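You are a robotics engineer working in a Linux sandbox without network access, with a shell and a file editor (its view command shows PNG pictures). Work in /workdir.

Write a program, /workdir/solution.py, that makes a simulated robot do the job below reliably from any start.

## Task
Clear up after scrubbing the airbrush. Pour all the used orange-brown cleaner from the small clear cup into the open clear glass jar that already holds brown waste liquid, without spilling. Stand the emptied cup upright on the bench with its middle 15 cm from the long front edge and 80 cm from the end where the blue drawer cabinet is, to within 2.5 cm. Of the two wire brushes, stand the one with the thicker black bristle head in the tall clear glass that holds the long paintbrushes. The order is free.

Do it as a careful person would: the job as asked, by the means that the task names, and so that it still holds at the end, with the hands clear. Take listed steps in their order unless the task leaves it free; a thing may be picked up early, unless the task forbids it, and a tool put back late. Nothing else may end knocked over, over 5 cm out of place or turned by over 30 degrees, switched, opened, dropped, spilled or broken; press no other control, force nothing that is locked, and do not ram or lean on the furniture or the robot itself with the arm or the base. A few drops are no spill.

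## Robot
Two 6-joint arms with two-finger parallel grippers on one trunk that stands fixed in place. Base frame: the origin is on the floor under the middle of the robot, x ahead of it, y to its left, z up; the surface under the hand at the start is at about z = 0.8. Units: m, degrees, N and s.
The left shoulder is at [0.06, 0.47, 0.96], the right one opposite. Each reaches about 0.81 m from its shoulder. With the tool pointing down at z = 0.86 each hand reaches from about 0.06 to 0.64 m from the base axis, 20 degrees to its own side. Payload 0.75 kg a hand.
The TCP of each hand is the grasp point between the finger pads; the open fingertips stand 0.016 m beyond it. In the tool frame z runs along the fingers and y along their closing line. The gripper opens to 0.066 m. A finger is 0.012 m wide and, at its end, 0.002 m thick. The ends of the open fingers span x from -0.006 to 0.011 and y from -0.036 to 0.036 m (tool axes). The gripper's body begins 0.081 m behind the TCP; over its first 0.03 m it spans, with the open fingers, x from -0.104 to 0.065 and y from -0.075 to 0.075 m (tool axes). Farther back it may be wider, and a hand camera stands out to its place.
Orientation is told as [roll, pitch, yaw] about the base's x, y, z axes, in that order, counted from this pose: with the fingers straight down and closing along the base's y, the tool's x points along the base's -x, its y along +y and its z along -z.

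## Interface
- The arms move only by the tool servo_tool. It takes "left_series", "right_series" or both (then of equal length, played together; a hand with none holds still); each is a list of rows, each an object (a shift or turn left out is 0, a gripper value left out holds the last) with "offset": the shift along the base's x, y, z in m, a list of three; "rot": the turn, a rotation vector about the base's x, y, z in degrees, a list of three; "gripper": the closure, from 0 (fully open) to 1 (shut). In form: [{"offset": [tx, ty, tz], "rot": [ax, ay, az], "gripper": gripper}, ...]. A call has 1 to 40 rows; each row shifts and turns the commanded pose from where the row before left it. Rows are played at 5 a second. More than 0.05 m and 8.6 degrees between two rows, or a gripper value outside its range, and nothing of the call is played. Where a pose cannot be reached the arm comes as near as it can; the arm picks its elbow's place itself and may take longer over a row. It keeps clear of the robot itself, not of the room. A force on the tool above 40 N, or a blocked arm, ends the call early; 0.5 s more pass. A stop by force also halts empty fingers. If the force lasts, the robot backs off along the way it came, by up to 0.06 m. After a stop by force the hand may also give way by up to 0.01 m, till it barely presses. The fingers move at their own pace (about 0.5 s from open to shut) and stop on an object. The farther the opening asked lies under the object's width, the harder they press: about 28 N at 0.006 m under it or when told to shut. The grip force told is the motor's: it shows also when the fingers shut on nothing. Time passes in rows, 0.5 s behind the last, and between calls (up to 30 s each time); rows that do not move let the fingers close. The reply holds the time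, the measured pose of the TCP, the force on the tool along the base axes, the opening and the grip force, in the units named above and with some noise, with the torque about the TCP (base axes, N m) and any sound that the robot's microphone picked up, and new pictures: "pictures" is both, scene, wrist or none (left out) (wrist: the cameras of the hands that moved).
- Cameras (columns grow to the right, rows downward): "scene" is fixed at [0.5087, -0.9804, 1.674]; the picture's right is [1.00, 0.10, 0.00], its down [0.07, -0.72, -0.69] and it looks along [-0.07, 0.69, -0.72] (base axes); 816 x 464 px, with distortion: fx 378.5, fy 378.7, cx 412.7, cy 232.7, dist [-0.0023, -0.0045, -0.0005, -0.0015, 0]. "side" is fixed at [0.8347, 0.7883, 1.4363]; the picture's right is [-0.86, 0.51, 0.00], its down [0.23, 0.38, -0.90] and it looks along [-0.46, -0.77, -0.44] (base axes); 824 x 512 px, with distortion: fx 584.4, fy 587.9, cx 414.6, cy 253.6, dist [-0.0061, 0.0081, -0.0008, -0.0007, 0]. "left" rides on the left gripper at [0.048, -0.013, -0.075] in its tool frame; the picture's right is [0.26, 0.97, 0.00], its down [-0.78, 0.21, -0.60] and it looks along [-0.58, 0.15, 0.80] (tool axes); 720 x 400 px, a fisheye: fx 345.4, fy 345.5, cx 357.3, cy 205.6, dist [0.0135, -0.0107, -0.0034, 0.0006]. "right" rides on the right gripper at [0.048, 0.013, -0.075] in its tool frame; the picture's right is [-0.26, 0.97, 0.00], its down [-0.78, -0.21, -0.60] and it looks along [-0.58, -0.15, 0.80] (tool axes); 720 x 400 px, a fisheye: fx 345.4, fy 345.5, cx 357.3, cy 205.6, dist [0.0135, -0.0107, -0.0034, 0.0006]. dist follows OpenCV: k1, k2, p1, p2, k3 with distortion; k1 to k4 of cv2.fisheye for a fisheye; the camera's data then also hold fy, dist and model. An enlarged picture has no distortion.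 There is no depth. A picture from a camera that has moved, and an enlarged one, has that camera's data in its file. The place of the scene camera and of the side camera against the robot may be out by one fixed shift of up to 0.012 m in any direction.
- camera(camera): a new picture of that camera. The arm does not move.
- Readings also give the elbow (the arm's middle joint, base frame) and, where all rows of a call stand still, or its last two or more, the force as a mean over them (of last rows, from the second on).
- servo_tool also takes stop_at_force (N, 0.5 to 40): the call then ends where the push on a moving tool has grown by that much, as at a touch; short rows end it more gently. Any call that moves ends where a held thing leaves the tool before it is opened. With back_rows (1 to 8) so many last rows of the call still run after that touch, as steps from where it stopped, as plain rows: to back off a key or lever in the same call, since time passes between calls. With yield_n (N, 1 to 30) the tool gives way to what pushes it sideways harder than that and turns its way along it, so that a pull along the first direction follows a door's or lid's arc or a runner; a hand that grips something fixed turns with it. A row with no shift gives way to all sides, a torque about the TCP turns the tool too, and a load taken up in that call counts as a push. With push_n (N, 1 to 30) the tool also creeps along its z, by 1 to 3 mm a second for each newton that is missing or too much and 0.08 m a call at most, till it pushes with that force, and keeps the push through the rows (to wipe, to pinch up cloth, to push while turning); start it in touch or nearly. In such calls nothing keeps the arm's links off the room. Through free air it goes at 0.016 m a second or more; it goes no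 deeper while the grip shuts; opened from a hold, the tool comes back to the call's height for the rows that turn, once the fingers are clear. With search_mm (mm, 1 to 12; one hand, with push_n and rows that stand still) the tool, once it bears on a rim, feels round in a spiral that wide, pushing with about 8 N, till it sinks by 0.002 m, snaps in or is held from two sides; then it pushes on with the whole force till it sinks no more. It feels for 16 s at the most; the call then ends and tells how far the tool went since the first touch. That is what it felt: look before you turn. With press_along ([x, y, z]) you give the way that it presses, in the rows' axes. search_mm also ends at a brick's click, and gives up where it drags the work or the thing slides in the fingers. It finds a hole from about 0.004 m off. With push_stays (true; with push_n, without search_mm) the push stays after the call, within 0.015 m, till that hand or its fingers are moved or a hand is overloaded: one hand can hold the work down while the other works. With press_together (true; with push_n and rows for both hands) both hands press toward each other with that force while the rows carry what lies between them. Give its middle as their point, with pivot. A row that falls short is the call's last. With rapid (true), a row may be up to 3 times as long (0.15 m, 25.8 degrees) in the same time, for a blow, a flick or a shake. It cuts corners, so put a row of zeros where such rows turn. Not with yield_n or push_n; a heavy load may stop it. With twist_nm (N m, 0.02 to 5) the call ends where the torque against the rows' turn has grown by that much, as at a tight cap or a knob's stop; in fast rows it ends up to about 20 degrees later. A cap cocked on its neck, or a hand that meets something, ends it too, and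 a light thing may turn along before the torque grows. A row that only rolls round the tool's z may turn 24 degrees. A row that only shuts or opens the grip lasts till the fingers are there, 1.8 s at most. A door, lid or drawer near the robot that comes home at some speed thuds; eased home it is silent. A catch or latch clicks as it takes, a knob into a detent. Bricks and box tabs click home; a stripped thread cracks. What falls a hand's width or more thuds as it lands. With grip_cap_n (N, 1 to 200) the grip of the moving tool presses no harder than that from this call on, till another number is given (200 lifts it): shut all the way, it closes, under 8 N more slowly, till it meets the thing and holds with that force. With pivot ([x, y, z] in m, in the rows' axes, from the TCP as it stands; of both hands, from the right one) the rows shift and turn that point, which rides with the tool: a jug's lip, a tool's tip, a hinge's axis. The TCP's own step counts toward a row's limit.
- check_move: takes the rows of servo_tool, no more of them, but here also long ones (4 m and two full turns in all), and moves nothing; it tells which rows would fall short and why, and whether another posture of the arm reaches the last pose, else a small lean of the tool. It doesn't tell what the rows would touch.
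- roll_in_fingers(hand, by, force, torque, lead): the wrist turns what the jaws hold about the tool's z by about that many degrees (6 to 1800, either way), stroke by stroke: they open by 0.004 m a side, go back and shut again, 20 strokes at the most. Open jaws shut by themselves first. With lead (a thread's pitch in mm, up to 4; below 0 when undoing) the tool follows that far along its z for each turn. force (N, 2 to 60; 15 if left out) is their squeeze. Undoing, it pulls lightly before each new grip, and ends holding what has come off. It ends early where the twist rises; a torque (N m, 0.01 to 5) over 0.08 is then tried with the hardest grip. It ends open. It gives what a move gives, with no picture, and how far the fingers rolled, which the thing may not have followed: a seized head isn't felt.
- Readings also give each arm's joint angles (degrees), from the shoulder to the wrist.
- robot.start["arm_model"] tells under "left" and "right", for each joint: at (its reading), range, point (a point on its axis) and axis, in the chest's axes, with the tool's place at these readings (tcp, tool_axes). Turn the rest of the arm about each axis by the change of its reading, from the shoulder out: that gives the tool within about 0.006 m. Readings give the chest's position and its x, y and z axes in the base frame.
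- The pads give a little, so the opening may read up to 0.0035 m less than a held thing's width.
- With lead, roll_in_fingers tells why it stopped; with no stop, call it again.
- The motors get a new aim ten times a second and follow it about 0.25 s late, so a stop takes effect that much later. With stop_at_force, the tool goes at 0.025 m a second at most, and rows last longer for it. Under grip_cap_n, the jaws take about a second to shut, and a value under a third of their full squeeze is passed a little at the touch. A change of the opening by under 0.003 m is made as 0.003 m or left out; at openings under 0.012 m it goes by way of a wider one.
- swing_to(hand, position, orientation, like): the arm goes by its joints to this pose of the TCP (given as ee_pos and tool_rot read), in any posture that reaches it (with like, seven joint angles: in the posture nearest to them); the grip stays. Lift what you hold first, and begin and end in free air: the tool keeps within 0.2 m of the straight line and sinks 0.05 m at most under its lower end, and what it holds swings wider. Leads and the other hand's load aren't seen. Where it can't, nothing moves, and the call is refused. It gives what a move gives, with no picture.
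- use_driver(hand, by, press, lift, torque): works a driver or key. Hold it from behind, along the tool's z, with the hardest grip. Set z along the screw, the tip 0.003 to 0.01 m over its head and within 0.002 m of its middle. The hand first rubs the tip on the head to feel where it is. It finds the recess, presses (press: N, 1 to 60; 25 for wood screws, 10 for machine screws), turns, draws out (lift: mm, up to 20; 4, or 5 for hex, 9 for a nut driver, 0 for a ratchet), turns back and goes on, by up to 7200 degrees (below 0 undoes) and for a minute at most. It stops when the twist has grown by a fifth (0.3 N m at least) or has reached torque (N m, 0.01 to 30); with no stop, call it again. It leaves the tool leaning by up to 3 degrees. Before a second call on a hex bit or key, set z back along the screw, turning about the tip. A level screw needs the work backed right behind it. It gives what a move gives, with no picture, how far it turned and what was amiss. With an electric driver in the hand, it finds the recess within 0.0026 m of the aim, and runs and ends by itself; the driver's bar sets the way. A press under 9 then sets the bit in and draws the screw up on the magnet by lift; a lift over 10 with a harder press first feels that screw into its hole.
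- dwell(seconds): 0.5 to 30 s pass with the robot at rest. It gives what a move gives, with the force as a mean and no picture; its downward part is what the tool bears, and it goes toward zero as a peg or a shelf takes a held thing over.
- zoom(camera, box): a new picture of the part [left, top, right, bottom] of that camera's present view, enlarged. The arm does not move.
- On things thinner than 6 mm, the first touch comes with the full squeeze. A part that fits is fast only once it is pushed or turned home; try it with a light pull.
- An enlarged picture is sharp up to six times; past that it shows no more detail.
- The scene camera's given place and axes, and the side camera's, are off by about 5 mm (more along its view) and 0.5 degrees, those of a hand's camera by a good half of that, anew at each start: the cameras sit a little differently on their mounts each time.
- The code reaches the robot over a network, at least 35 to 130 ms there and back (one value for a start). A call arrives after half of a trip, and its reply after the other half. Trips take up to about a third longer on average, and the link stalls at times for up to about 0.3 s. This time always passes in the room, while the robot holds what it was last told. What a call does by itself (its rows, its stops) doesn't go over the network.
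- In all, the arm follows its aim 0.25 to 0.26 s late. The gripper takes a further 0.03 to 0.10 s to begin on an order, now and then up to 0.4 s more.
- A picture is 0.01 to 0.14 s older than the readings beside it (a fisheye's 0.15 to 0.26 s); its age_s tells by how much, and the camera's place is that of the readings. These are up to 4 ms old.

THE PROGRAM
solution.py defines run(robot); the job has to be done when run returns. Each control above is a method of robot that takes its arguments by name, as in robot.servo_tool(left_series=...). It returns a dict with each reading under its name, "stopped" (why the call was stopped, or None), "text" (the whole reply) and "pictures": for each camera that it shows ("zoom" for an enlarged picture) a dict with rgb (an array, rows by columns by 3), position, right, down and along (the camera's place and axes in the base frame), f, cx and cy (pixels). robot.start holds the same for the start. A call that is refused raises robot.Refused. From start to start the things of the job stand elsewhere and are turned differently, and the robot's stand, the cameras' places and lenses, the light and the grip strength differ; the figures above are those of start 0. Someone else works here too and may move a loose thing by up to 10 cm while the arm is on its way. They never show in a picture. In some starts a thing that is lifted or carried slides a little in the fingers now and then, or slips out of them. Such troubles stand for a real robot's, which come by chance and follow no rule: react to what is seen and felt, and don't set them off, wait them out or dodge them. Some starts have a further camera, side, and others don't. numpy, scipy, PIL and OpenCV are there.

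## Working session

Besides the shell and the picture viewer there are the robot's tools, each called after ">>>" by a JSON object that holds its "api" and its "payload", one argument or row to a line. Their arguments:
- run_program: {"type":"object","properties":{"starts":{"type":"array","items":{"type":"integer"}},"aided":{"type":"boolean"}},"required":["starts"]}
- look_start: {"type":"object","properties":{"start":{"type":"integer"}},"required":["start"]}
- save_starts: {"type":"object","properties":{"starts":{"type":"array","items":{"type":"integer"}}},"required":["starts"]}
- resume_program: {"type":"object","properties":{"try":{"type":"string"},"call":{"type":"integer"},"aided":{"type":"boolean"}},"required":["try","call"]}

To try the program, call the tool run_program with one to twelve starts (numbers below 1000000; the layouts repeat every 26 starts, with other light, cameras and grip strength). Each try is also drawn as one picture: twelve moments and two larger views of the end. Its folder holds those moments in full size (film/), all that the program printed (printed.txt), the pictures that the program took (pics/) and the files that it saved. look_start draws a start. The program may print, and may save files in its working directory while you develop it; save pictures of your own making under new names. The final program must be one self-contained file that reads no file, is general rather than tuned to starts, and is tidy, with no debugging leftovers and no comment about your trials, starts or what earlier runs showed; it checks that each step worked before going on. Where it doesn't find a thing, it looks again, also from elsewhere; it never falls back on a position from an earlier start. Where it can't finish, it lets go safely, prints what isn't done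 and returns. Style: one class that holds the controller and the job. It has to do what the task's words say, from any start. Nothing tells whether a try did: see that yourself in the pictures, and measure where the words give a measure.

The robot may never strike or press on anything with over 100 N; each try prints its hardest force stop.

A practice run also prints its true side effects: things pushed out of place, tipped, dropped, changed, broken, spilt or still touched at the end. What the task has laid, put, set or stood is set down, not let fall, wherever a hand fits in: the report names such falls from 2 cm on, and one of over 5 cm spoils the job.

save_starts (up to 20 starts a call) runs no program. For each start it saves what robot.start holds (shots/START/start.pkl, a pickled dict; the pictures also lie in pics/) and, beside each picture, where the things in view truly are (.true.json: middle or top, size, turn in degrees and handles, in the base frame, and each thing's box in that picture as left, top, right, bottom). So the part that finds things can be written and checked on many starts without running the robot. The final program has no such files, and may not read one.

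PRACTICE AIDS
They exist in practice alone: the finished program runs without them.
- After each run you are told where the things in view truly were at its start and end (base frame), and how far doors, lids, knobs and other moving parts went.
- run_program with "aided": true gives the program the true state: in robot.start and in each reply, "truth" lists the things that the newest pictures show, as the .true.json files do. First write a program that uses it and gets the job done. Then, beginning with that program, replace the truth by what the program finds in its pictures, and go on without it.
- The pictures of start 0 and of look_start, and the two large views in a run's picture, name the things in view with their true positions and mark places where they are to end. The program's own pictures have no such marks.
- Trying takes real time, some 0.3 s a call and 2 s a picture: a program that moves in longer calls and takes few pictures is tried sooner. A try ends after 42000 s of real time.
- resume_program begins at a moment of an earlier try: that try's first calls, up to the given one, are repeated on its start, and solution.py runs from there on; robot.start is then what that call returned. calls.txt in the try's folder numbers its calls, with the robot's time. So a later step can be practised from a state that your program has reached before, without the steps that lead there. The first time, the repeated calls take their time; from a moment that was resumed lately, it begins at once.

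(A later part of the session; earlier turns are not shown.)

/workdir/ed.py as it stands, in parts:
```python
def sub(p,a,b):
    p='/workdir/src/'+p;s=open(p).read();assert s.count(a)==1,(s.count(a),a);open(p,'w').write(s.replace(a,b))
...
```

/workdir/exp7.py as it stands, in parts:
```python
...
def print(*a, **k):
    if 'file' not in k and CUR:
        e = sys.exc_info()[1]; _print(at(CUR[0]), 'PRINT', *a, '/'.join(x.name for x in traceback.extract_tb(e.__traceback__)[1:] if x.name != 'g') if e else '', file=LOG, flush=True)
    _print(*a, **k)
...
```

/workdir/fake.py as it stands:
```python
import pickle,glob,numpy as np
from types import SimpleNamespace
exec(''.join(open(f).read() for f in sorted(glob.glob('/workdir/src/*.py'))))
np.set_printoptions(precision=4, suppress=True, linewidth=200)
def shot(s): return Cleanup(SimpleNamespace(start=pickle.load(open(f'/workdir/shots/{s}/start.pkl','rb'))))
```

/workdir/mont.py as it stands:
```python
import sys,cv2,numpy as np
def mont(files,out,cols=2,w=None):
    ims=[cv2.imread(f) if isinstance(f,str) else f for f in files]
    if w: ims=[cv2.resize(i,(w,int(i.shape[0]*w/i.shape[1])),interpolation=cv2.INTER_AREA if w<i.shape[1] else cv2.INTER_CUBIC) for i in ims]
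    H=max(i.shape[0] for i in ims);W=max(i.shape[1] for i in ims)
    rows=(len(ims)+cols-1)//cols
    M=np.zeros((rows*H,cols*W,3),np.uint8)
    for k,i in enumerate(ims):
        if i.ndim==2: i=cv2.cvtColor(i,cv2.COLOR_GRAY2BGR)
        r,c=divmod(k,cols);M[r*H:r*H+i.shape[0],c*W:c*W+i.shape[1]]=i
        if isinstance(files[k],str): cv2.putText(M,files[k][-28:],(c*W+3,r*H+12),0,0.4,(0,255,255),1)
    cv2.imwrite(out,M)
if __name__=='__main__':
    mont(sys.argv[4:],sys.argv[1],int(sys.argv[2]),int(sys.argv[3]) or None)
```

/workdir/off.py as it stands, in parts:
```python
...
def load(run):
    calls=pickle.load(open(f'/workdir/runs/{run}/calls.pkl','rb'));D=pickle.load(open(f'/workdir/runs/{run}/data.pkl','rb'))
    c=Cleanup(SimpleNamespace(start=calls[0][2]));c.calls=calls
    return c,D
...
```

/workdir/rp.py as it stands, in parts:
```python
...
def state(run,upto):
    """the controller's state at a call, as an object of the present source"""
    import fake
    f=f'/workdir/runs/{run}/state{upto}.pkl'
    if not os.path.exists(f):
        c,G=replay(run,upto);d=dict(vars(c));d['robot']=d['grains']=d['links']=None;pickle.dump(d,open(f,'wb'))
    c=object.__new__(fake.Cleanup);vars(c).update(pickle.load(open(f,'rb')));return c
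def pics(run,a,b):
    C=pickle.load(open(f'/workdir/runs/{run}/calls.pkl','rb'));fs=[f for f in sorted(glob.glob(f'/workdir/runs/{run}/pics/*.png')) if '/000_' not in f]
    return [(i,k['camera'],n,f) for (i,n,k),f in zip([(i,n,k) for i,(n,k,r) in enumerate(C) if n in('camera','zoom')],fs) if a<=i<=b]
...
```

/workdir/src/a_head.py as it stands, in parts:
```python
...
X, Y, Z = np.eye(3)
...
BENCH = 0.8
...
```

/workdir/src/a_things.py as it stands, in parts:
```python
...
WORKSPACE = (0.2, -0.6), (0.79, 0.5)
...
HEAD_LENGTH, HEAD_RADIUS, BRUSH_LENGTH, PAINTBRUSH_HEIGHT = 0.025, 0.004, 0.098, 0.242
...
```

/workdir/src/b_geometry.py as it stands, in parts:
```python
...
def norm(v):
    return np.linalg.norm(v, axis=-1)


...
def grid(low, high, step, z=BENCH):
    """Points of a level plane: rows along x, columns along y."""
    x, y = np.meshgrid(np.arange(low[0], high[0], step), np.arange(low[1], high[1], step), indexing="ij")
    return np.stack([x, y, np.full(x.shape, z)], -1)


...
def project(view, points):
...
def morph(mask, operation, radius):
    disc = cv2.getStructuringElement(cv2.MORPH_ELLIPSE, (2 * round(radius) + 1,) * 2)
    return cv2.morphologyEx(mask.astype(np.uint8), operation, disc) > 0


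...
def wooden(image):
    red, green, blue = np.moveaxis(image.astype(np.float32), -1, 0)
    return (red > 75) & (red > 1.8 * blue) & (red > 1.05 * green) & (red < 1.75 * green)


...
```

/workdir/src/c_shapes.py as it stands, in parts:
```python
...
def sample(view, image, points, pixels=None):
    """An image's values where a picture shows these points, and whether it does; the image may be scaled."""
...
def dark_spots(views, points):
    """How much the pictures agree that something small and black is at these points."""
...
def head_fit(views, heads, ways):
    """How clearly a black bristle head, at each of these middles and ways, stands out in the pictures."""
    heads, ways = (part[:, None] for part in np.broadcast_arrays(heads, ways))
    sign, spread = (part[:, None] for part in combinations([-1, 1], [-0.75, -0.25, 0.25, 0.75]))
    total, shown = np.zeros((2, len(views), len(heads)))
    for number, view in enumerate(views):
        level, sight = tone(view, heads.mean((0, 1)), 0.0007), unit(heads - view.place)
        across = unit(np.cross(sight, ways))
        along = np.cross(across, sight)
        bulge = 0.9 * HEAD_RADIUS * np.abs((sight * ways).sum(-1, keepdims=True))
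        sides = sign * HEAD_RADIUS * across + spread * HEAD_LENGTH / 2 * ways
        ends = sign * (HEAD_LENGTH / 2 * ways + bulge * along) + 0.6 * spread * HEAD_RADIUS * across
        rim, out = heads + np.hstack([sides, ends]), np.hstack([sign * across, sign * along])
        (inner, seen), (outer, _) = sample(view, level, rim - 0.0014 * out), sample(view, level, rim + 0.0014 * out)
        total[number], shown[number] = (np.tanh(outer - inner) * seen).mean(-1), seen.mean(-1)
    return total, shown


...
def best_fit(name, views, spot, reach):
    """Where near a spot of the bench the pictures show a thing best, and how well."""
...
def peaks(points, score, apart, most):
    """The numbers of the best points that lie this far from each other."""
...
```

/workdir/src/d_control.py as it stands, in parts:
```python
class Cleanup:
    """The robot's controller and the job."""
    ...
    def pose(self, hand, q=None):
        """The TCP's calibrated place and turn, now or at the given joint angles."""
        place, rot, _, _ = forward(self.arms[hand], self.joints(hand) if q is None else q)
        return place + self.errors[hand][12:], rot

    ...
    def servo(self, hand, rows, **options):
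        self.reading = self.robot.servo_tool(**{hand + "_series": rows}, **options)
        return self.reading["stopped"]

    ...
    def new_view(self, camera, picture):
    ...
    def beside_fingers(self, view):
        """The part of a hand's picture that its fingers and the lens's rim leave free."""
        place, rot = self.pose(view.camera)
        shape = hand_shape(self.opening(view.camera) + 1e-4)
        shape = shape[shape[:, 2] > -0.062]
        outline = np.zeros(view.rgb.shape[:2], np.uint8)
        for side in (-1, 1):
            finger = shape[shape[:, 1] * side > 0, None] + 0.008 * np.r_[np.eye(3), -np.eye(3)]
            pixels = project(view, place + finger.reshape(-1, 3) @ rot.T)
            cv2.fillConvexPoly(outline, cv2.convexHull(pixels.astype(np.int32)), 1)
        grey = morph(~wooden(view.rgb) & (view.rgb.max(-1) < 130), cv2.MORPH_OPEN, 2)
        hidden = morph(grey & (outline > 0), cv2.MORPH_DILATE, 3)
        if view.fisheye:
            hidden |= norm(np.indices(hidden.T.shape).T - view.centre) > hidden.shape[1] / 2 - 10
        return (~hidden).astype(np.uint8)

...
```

```bash
cd /workdir
cat > mk58.py <<'E'
import sys,rp,pickle
for r in sys.argv[1:]:
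    C=pickle.load(open(f'runs/{r}/calls.pkl','rb'))
    n=[i for i,c in enumerate(C) if c[0]=='zoom'][0]-1
    c=rp.state(r,n);print(r,n,len(c.views),flush=True)
E
(ls -d runs/01[45]* runs/009* | sed 's/runs\///' | xargs -P2 -n1 timeout 500 python3 mk58.py) 2>&1 | tail -30
```

```text
009_start10 57 17
009_start1 57 17
009_start16 57 17
009_start4 57 17
009_start5 57 17
009_start7 57 17
009_start8 57 17
009_start9 57 17
014_start37 58 18
014_start53 58 18
014_start60 58 18
014_start68 58 18
015_start38 58 18
015_start40 58 18
015_start41 58 18
015_start44 58 18
015_start45 58 18
015_start46 58 18
015_start47 58 18
015_start50 58 18
```

```bash
cd /workdir && cat > t30.py <<'E'
import glob,pickle,json,re,sys
from fake import *
import rp
def truth(n):
    f=glob.glob(f'shots/{n%26}/pics/*scene.true.json')[0]
    T=json.load(open(f))
    return T
RUNS=[r.split('/')[1] for r in sorted(glob.glob('runs/*/state5[78].pkl'))]
def st(r): return rp.state(r,int(re.findall(r'state(5[78])',glob.glob(f'/workdir/runs/{r}/state5[78].pkl')[0])[0]))
def head(c):
    # the brush lies at a fixed place against the bench
    cands=[np.array([x,y,BENCH]) for x in (.3975,.4475) for y in (-.05,0)]
    f=[best_fit('brush',c.views,p,.014) for p in cands]
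    return max(f,key=lambda f:f.score)
if __name__=='__main__':
    H={}
    spots=grid(*WORKSPACE,0.005).reshape(-1,3)
    for r in RUNS:
        c=st(r);h=head(c);H[r]=h.spot
        s=dark_spots(c.views,spots+HEAD_RADIUS*Z);P=peaks(spots,s,.025,40)
        d=norm(spots[P]-h.spot);k=d.argmin()
        print(r,h.spot[:2],round(h.score,2),'rank',k,'off',(d[k]*1e3).round(),s[P][[0,5,k,19]].round(2),flush=True)
    pickle.dump(H,open('v/heads.pkl','wb'))
E
python3 t30.py
```

```text
009_start1 [ 0.4456 -0.0052] 0.56 rank 0 off 6.0 [0.62 0.48 0.62 0.32]
009_start10 [ 0.439  -0.0479] 0.52 rank 0 off 3.0 [0.68 0.47 0.68 0.31]
009_start16 [ 0.3989 -0.0052] 0.43 rank 6 off 6.0 [0.58 0.51 0.51 0.32]
009_start4 [0.3929 0.0014] 0.61 rank 0 off 3.0 [0.68 0.56 0.68 0.38]
009_start5 [ 0.4463 -0.0053] 0.57 rank 0 off 4.0 [0.73 0.54 0.73 0.35]
009_start7 [0.4449 0.0014] 0.59 rank 0 off 1.0 [0.68 0.5  0.68 0.34]
009_start8 [ 0.3969 -0.0499] 0.56 rank 2 off 2.0 [0.68 0.56 0.62 0.36]
009_start9 [0.4483 0.0021] 0.56 rank 1 off 3.0 [0.72 0.52 0.68 0.35]
014_start37 [ 0.3983 -0.0539] 0.52 rank 0 off 3.0 [0.65 0.46 0.65 0.32]
014_start53 [ 0.4442 -0.0046] 0.55 rank 0 off 1.0 [0.62 0.48 0.62 0.32]
014_start60 [ 0.3976 -0.0506] 0.56 rank 0 off 2.0 [0.72 0.53 0.72 0.34]
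014_start68 [ 0.401  -0.0052] 0.49 rank 1 off 4.0 [0.63 0.48 0.57 0.31]
015_start38 [ 0.4363 -0.0006] 0.5 rank 0 off 1.0 [0.72 0.51 0.72 0.31]
015_start40 [0.4436 0.0001] 0.53 rank 0 off 1.0 [0.68 0.46 0.68 0.33]
015_start41 [0.3989 0.0068] 0.56 rank 5 off 2.0 [0.61 0.53 0.53 0.36]
015_start44 [0.4376 0.0001] 0.57 rank 0 off 3.0 [0.69 0.4  0.69 0.26]
015_start45 [ 0.3903 -0.0486] 0.37 rank 13 off 6.0 [0.63 0.52 0.37 0.32]
015_start46 [ 0.3922 -0.0492] 0.45 rank 0 off 2.0 [0.67 0.45 0.67 0.34]
015_start47 [0.4449 0.0048] 0.47 rank 2 off 5.0 [0.66 0.52 0.57 0.28]
015_start50 [ 0.4483 -0.0012] 0.5 rank 2 off 2.0 [0.65 0.5  0.55 0.36]
```

```bash
cd /workdir && cat > t31.py <<'E'
from t30 import *
from mont import mont
H=pickle.load(open('v/heads.pkl','rb'))
ims=[]
for r in sys.argv[1:]:
    c=st(r);h=H[r]
    t,s=head_fit(c.views,h[None]+HEAD_RADIUS*Z,X[None])
    for v,a,b in zip(c.views,t[:,0],s[:,0]):
        u,w=project(v,h)
        rgb=v.rgb.copy()
        if v.free is not None: rgb[v.free==0,2]=160
        im=cv2.resize(cv2.getRectSubPix(rgb[...,::-1].copy(),(70,70),(float(u),float(w))),(175,175),interpolation=cv2.INTER_CUBIC)
        cv2.putText(im,f'{v.camera[:2]} {a:.2f} {b:.2f}',(2,12),0,.45,(0,255,0),1);ims.append(im)
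mont(ims,'v/a.png',9)
E
python3 t31.py 015_start45 015_start46
```

```text
(no output)
```

View /workdir/v/a.png

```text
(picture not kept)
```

```bash
cd /workdir && cat ed.py && python3 - <<'E'
from ed import *
sub('d_control.py','''        grey = morph(~wooden(view.rgb) & (view.rgb.max(-1) < 130), cv2.MORPH_OPEN, 2)
        hidden = morph(grey & (outline > 0), cv2.MORPH_DILATE, 3)
''','''        grey = morph(~wooden(view.rgb) & (view.rgb.max(-1) < 130), cv2.MORPH_OPEN, 2)
        patches = cv2.connectedComponents(grey * outline)[1]
        outer = np.r_[patches[[0, -1]].ravel(), patches[:, [0, -1]].ravel()]
        hidden = morph(np.isin(patches, outer[outer > 0]), cv2.MORPH_DILATE, 3)
''')
sub('c_shapes.py','''stands out in the pictures."""''','''stands out on all four sides."""''')
sub('c_shapes.py','''        total[number], shown[number] = (np.tanh(outer - inner) * seen).mean(-1), seen.mean(-1)
''','''        contrast = (np.tanh(outer - inner) * seen).reshape(-1, 4, 4).mean(-1)
        total[number], shown[number] = (contrast.mean(-1) + contrast.min(-1)) / 2, seen.mean(-1)
''')
E
cat > t32.py <<'E'
from t30 import *
H=pickle.load(open('v/heads.pkl','rb'))
spots=grid(*WORKSPACE,0.005).reshape(-1,3)
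def refree(c):
    for v in c.views:
        if v.q is not None:
            q=v.q+c.errors[v.camera][:6]+v.error
            c.pose=lambda h,_=None,q=q: Cleanup.pose(c,h,q); c.opening=lambda h:.066
            v.free=c.beside_fingers(v)
    del c.pose,c.opening
if __name__=='__main__':
  for r in RUNS[int(sys.argv[1])::2]:
    c=st(r);h=H[r];refree(c)
    s=dark_spots(c.views,spots+HEAD_RADIUS*Z);P=peaks(spots,s,.025,24)
    d=norm(spots[P]-h);k=d.argmin()
    F=[best_fit('brush',c.views,spots[p],.006) for p in P]
    T=np.array([head_fit(c.views,f.spot[None]+HEAD_RADIUS*Z,f.axis[None])[0][:,0] for f in F])
    a=np.array([f.score for f in F]);b=np.sort(T)[:,-4:].mean(1);o=np.arange(len(P))!=k
    print(r,'rank',k,'off',(d[k]*1e3).round(),'mean %.2f/%.2f'%(a[k],a[o].max()),'top4 %.2f/%.2f'%(b[k],b[o].max()),spots[P][o][b[o].argmax()][:2],flush=True)
E
export OMP_NUM_THREADS=1; python3 t32.py 0 > v/o0.txt & python3 t32.py 1 > v/o1.txt; wait; sort v/o0.txt v/o1.txt
```

```text
def sub(p,a,b):
    p='/workdir/src/'+p;s=open(p).read();assert s.count(a)==1,(s.count(a),a);open(p,'w').write(s.replace(a,b))
def span(p,a,b,new):
    p='/workdir/src/'+p;s=open(p).read();assert s.count(a)==1,(s.count(a),a);i=s.index(a);j=s.index(b,i+1) if b else len(s);open(p,'w').write(s[:i]+new+s[j:])
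009_start1 rank 0 off 6.0 mean 0.47/0.31 top4 0.50/0.36 [ 0.685 -0.24 ]
009_start10 rank 0 off 3.0 mean 0.40/0.29 top4 0.40/0.33 [ 0.79  -0.295]
009_start16 rank 3 off 6.0 mean 0.32/0.30 top4 0.42/0.35 [ 0.75 -0.26]
009_start4 rank 0 off 3.0 mean 0.47/0.30 top4 0.45/0.35 [ 0.64 -0.23]
009_start5 rank 0 off 4.0 mean 0.48/0.30 top4 0.46/0.35 [0.595 0.055]
009_start7 rank 0 off 1.0 mean 0.46/0.32 top4 0.46/0.35 [ 0.69 -0.23]
009_start8 rank 1 off 2.0 mean 0.44/0.33 top4 0.46/0.40 [ 0.645 -0.285]
009_start9 rank 1 off 3.0 mean 0.45/0.30 top4 0.46/0.32 [0.595 0.065]
014_start37 rank 0 off 3.0 mean 0.42/0.26 top4 0.44/0.33 [ 0.64  -0.285]
014_start53 rank 1 off 1.0 mean 0.44/0.28 top4 0.49/0.35 [ 0.685 -0.235]
014_start60 rank 0 off 3.0 mean 0.45/0.31 top4 0.48/0.33 [ 0.545 -0.26 ]
014_start68 rank 1 off 4.0 mean 0.36/0.30 top4 0.47/0.39 [ 0.655 -0.005]
015_start38 rank 0 off 1.0 mean 0.42/0.25 top4 0.45/0.31 [ 0.68  -0.235]
015_start40 rank 0 off 1.0 mean 0.43/0.27 top4 0.48/0.30 [ 0.59 -0.21]
015_start41 rank 3 off 4.0 mean 0.48/0.30 top4 0.52/0.33 [0.645 0.065]
015_start44 rank 0 off 3.0 mean 0.42/0.25 top4 0.41/0.36 [ 0.79 -0.25]
015_start45 rank 10 off 6.0 mean 0.28/0.27 top4 0.41/0.36 [ 0.635 -0.28 ]
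015_start46 rank 1 off 2.0 mean 0.36/0.30 top4 0.40/0.34 [ 0.635 -0.285]
015_start47 rank 2 off 5.0 mean 0.39/0.28 top4 0.40/0.32 [ 0.79  -0.245]
015_start50 rank 1 off 2.0 mean 0.38/0.31 top4 0.45/0.32 [ 0.69 -0.24]
```

```bash
cd /workdir && python3 - <<'E'
from ed import *
sub('c_shapes.py','''        rim, out = heads + np.hstack([sides, ends]), np.hstack([sign * across, sign * along])
        (inner, seen), (outer, _) = sample(view, level, rim - 0.0014 * out), sample(view, level, rim + 0.0014 * out)
''','''        fringe = np.clip(2.2 * norm(heads.mean((0, 1)) - view.place) / view.focal[0], 0.0016, 0.003)
        rim, out = heads + np.hstack([sides, ends]), fringe * np.hstack([sign * across, sign * along])
        (inner, seen), (outer, _) = sample(view, level, rim - out), sample(view, level, rim + out)
''')
E
cat > t33.py <<'E'
from t30 import *
H=pickle.load(open('v/heads.pkl','rb'))
def zooms(c,r,a,b):
    C=pickle.load(open(f'runs/{r}/calls.pkl','rb'));V=[]
    for i,cam,n,f in rp.pics(r,a,b):
        c.reading=[x[2] for x in C[:i] if x[0] in('servo_tool','dwell')][-1]
        V.append(c.new_view(cam,{**list(C[i][2]['pictures'].values())[0],'rgb':cv2.imread(f)[...,::-1].copy()}))
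    return V
def rep(c,r,a,b,p):
    V=zooms(c,r,a,b);F=[best_fit('brush',[v],p,.014) for v in V]
    print(r,p[:2],' | '.join(f'{v.camera[:2]} {f.score:.2f}' for v,f in zip(V,F)),flush=True)
if __name__=='__main__':
    for r in RUNS[8:]:
        c=st(r);rep(c,r,71,74,H[r] if r!='015_start45' else np.array([.537,.021,.8]))
    r='015_start45';c=st(r)
    rep(c,r,123,126,H[r]);rep(c,r,127,130,np.array([.537,.018,.8]));rep(c,r,131,134,np.array([.635,.015,.8]))
E
export OMP_NUM_THREADS=1; python3 t32.py 0 > v/o0.txt & python3 t32.py 1 > v/o1.txt; wait; sort v/o0.txt v/o1.txt; python3 t33.py
```

```text
009_start1 rank 0 off 6.0 mean 0.75/0.58 top4 0.78/0.66 [ 0.685 -0.24 ]
009_start10 rank 0 off 3.0 mean 0.69/0.57 top4 0.68/0.57 [ 0.685 -0.28 ]
009_start16 rank 3 off 6.0 mean 0.55/0.51 top4 0.71/0.62 [ 0.75 -0.26]
009_start4 rank 0 off 3.0 mean 0.78/0.55 top4 0.76/0.65 [ 0.64 -0.23]
009_start5 rank 0 off 4.0 mean 0.81/0.50 top4 0.75/0.65 [ 0.685 -0.24 ]
009_start7 rank 0 off 1.0 mean 0.79/0.65 top4 0.74/0.70 [ 0.69 -0.23]
009_start8 rank 1 off 2.0 mean 0.74/0.62 top4 0.78/0.69 [ 0.645 -0.285]
009_start9 rank 1 off 3.0 mean 0.78/0.50 top4 0.75/0.61 [ 0.695 -0.23 ]
014_start37 rank 0 off 3.0 mean 0.73/0.48 top4 0.72/0.61 [ 0.64  -0.285]
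014_start53 rank 1 off 1.0 mean 0.76/0.51 top4 0.78/0.65 [ 0.685 -0.235]
014_start60 rank 0 off 3.0 mean 0.74/0.60 top4 0.74/0.67 [ 0.64 -0.28]
014_start68 rank 1 off 4.0 mean 0.60/0.54 top4 0.76/0.62 [0.645 0.05 ]
015_start38 rank 0 off 1.0 mean 0.72/0.47 top4 0.71/0.59 [ 0.68  -0.235]
015_start40 rank 0 off 1.0 mean 0.74/0.47 top4 0.77/0.52 [ 0.69 -0.23]
015_start41 rank 3 off 4.0 mean 0.75/0.49 top4 0.76/0.59 [ 0.645 -0.225]
015_start44 rank 0 off 3.0 mean 0.77/0.43 top4 0.73/0.57 [ 0.79 -0.25]
015_start45 rank 10 off 6.0 mean 0.49/0.51 top4 0.72/0.60 [ 0.635 -0.28 ]
015_start46 rank 1 off 2.0 mean 0.59/0.56 top4 0.65/0.66 [ 0.635 -0.285]
015_start47 rank 2 off 5.0 mean 0.67/0.51 top4 0.67/0.62 [ 0.69  -0.225]
015_start50 rank 1 off 2.0 mean 0.69/0.53 top4 0.72/0.63 [ 0.69 -0.24]
014_start37 [ 0.3983 -0.0539] sc 0.64 | si 0.81 | ri 0.78 | le 0.71
014_start53 [ 0.4442 -0.0046] sc 0.69 | si 0.72 | ri 0.72 | le 0.44
014_start60 [ 0.3976 -0.0506] sc 0.72 | si 0.77 | ri 0.74 | le 0.71
014_start68 [ 0.401  -0.0052] sc 0.15 | si 0.82 | ri 0.78 | le 0.48
015_start38 [ 0.4363 -0.0006] sc 0.69 | si 0.78 | ri 0.75 | le 0.39
015_start40 [0.4436 0.0001] sc 0.62 | si 0.81 | ri 0.74 | le 0.43
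015_start41 [0.3989 0.0068] sc 0.15 | si 0.72 | ri 0.79 | le 0.74
015_start44 [0.4376 0.0001] sc 0.75 | si 0.68 | ri 0.74 | le 0.68
015_start45 [0.537 0.021] sc 0.36 | si 0.34 | ri 0.47 | le 0.41
015_start46 [ 0.3922 -0.0492] sc 0.70 | si 0.72 | ri 0.73 | le 0.31
015_start47 [0.4449 0.0048] sc 0.80 | si 0.73 | ri 0.73 | le 0.67
015_start50 [ 0.4483 -0.0012] sc 0.69 | si 0.80 | ri 0.73 | le 0.54
015_start45 [ 0.3903 -0.0486] sc 0.43 | si 0.33 | ri 0.76 | le 0.00
015_start45 [0.537 0.018] sc 0.36 | si 0.35 | ri 0.49 | le 0.08
015_start45 [0.635 0.015] sc 0.70 | si 0.36 | ri 0.46 | le 0.26
```

```bash
cd /workdir && cat > t31.py <<'E'
from t30 import *
from mont import mont
ims=[]
for r,p in (('009_start7',(.69,-.23)),('015_start46',(.635,-.285)),('009_start16',(.75,-.26)),('014_start68',(.645,.05)),('015_start40',(.59,-.21))):
    c=st(r);f=best_fit('brush',c.views,np.r_[p,BENCH],.006);h=f.spot
    t,s=head_fit(c.views,h[None]+HEAD_RADIUS*Z,f.axis[None])
    for k in np.argsort(-t[:,0])[:5]:
        v=c.views[k];u,w=project(v,h)
        im=cv2.resize(cv2.getRectSubPix(v.rgb[...,::-1].copy(),(90,70),(float(u),float(w))),(270,210),interpolation=cv2.INTER_CUBIC)
        cv2.putText(im,f'{v.camera[:2]} {t[k,0]:.2f}',(2,12),0,.45,(0,255,0),1);ims.append(im)
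mont(ims,'v/a.png',5)
E
python3 t31.py
```

```text
(no output)
```

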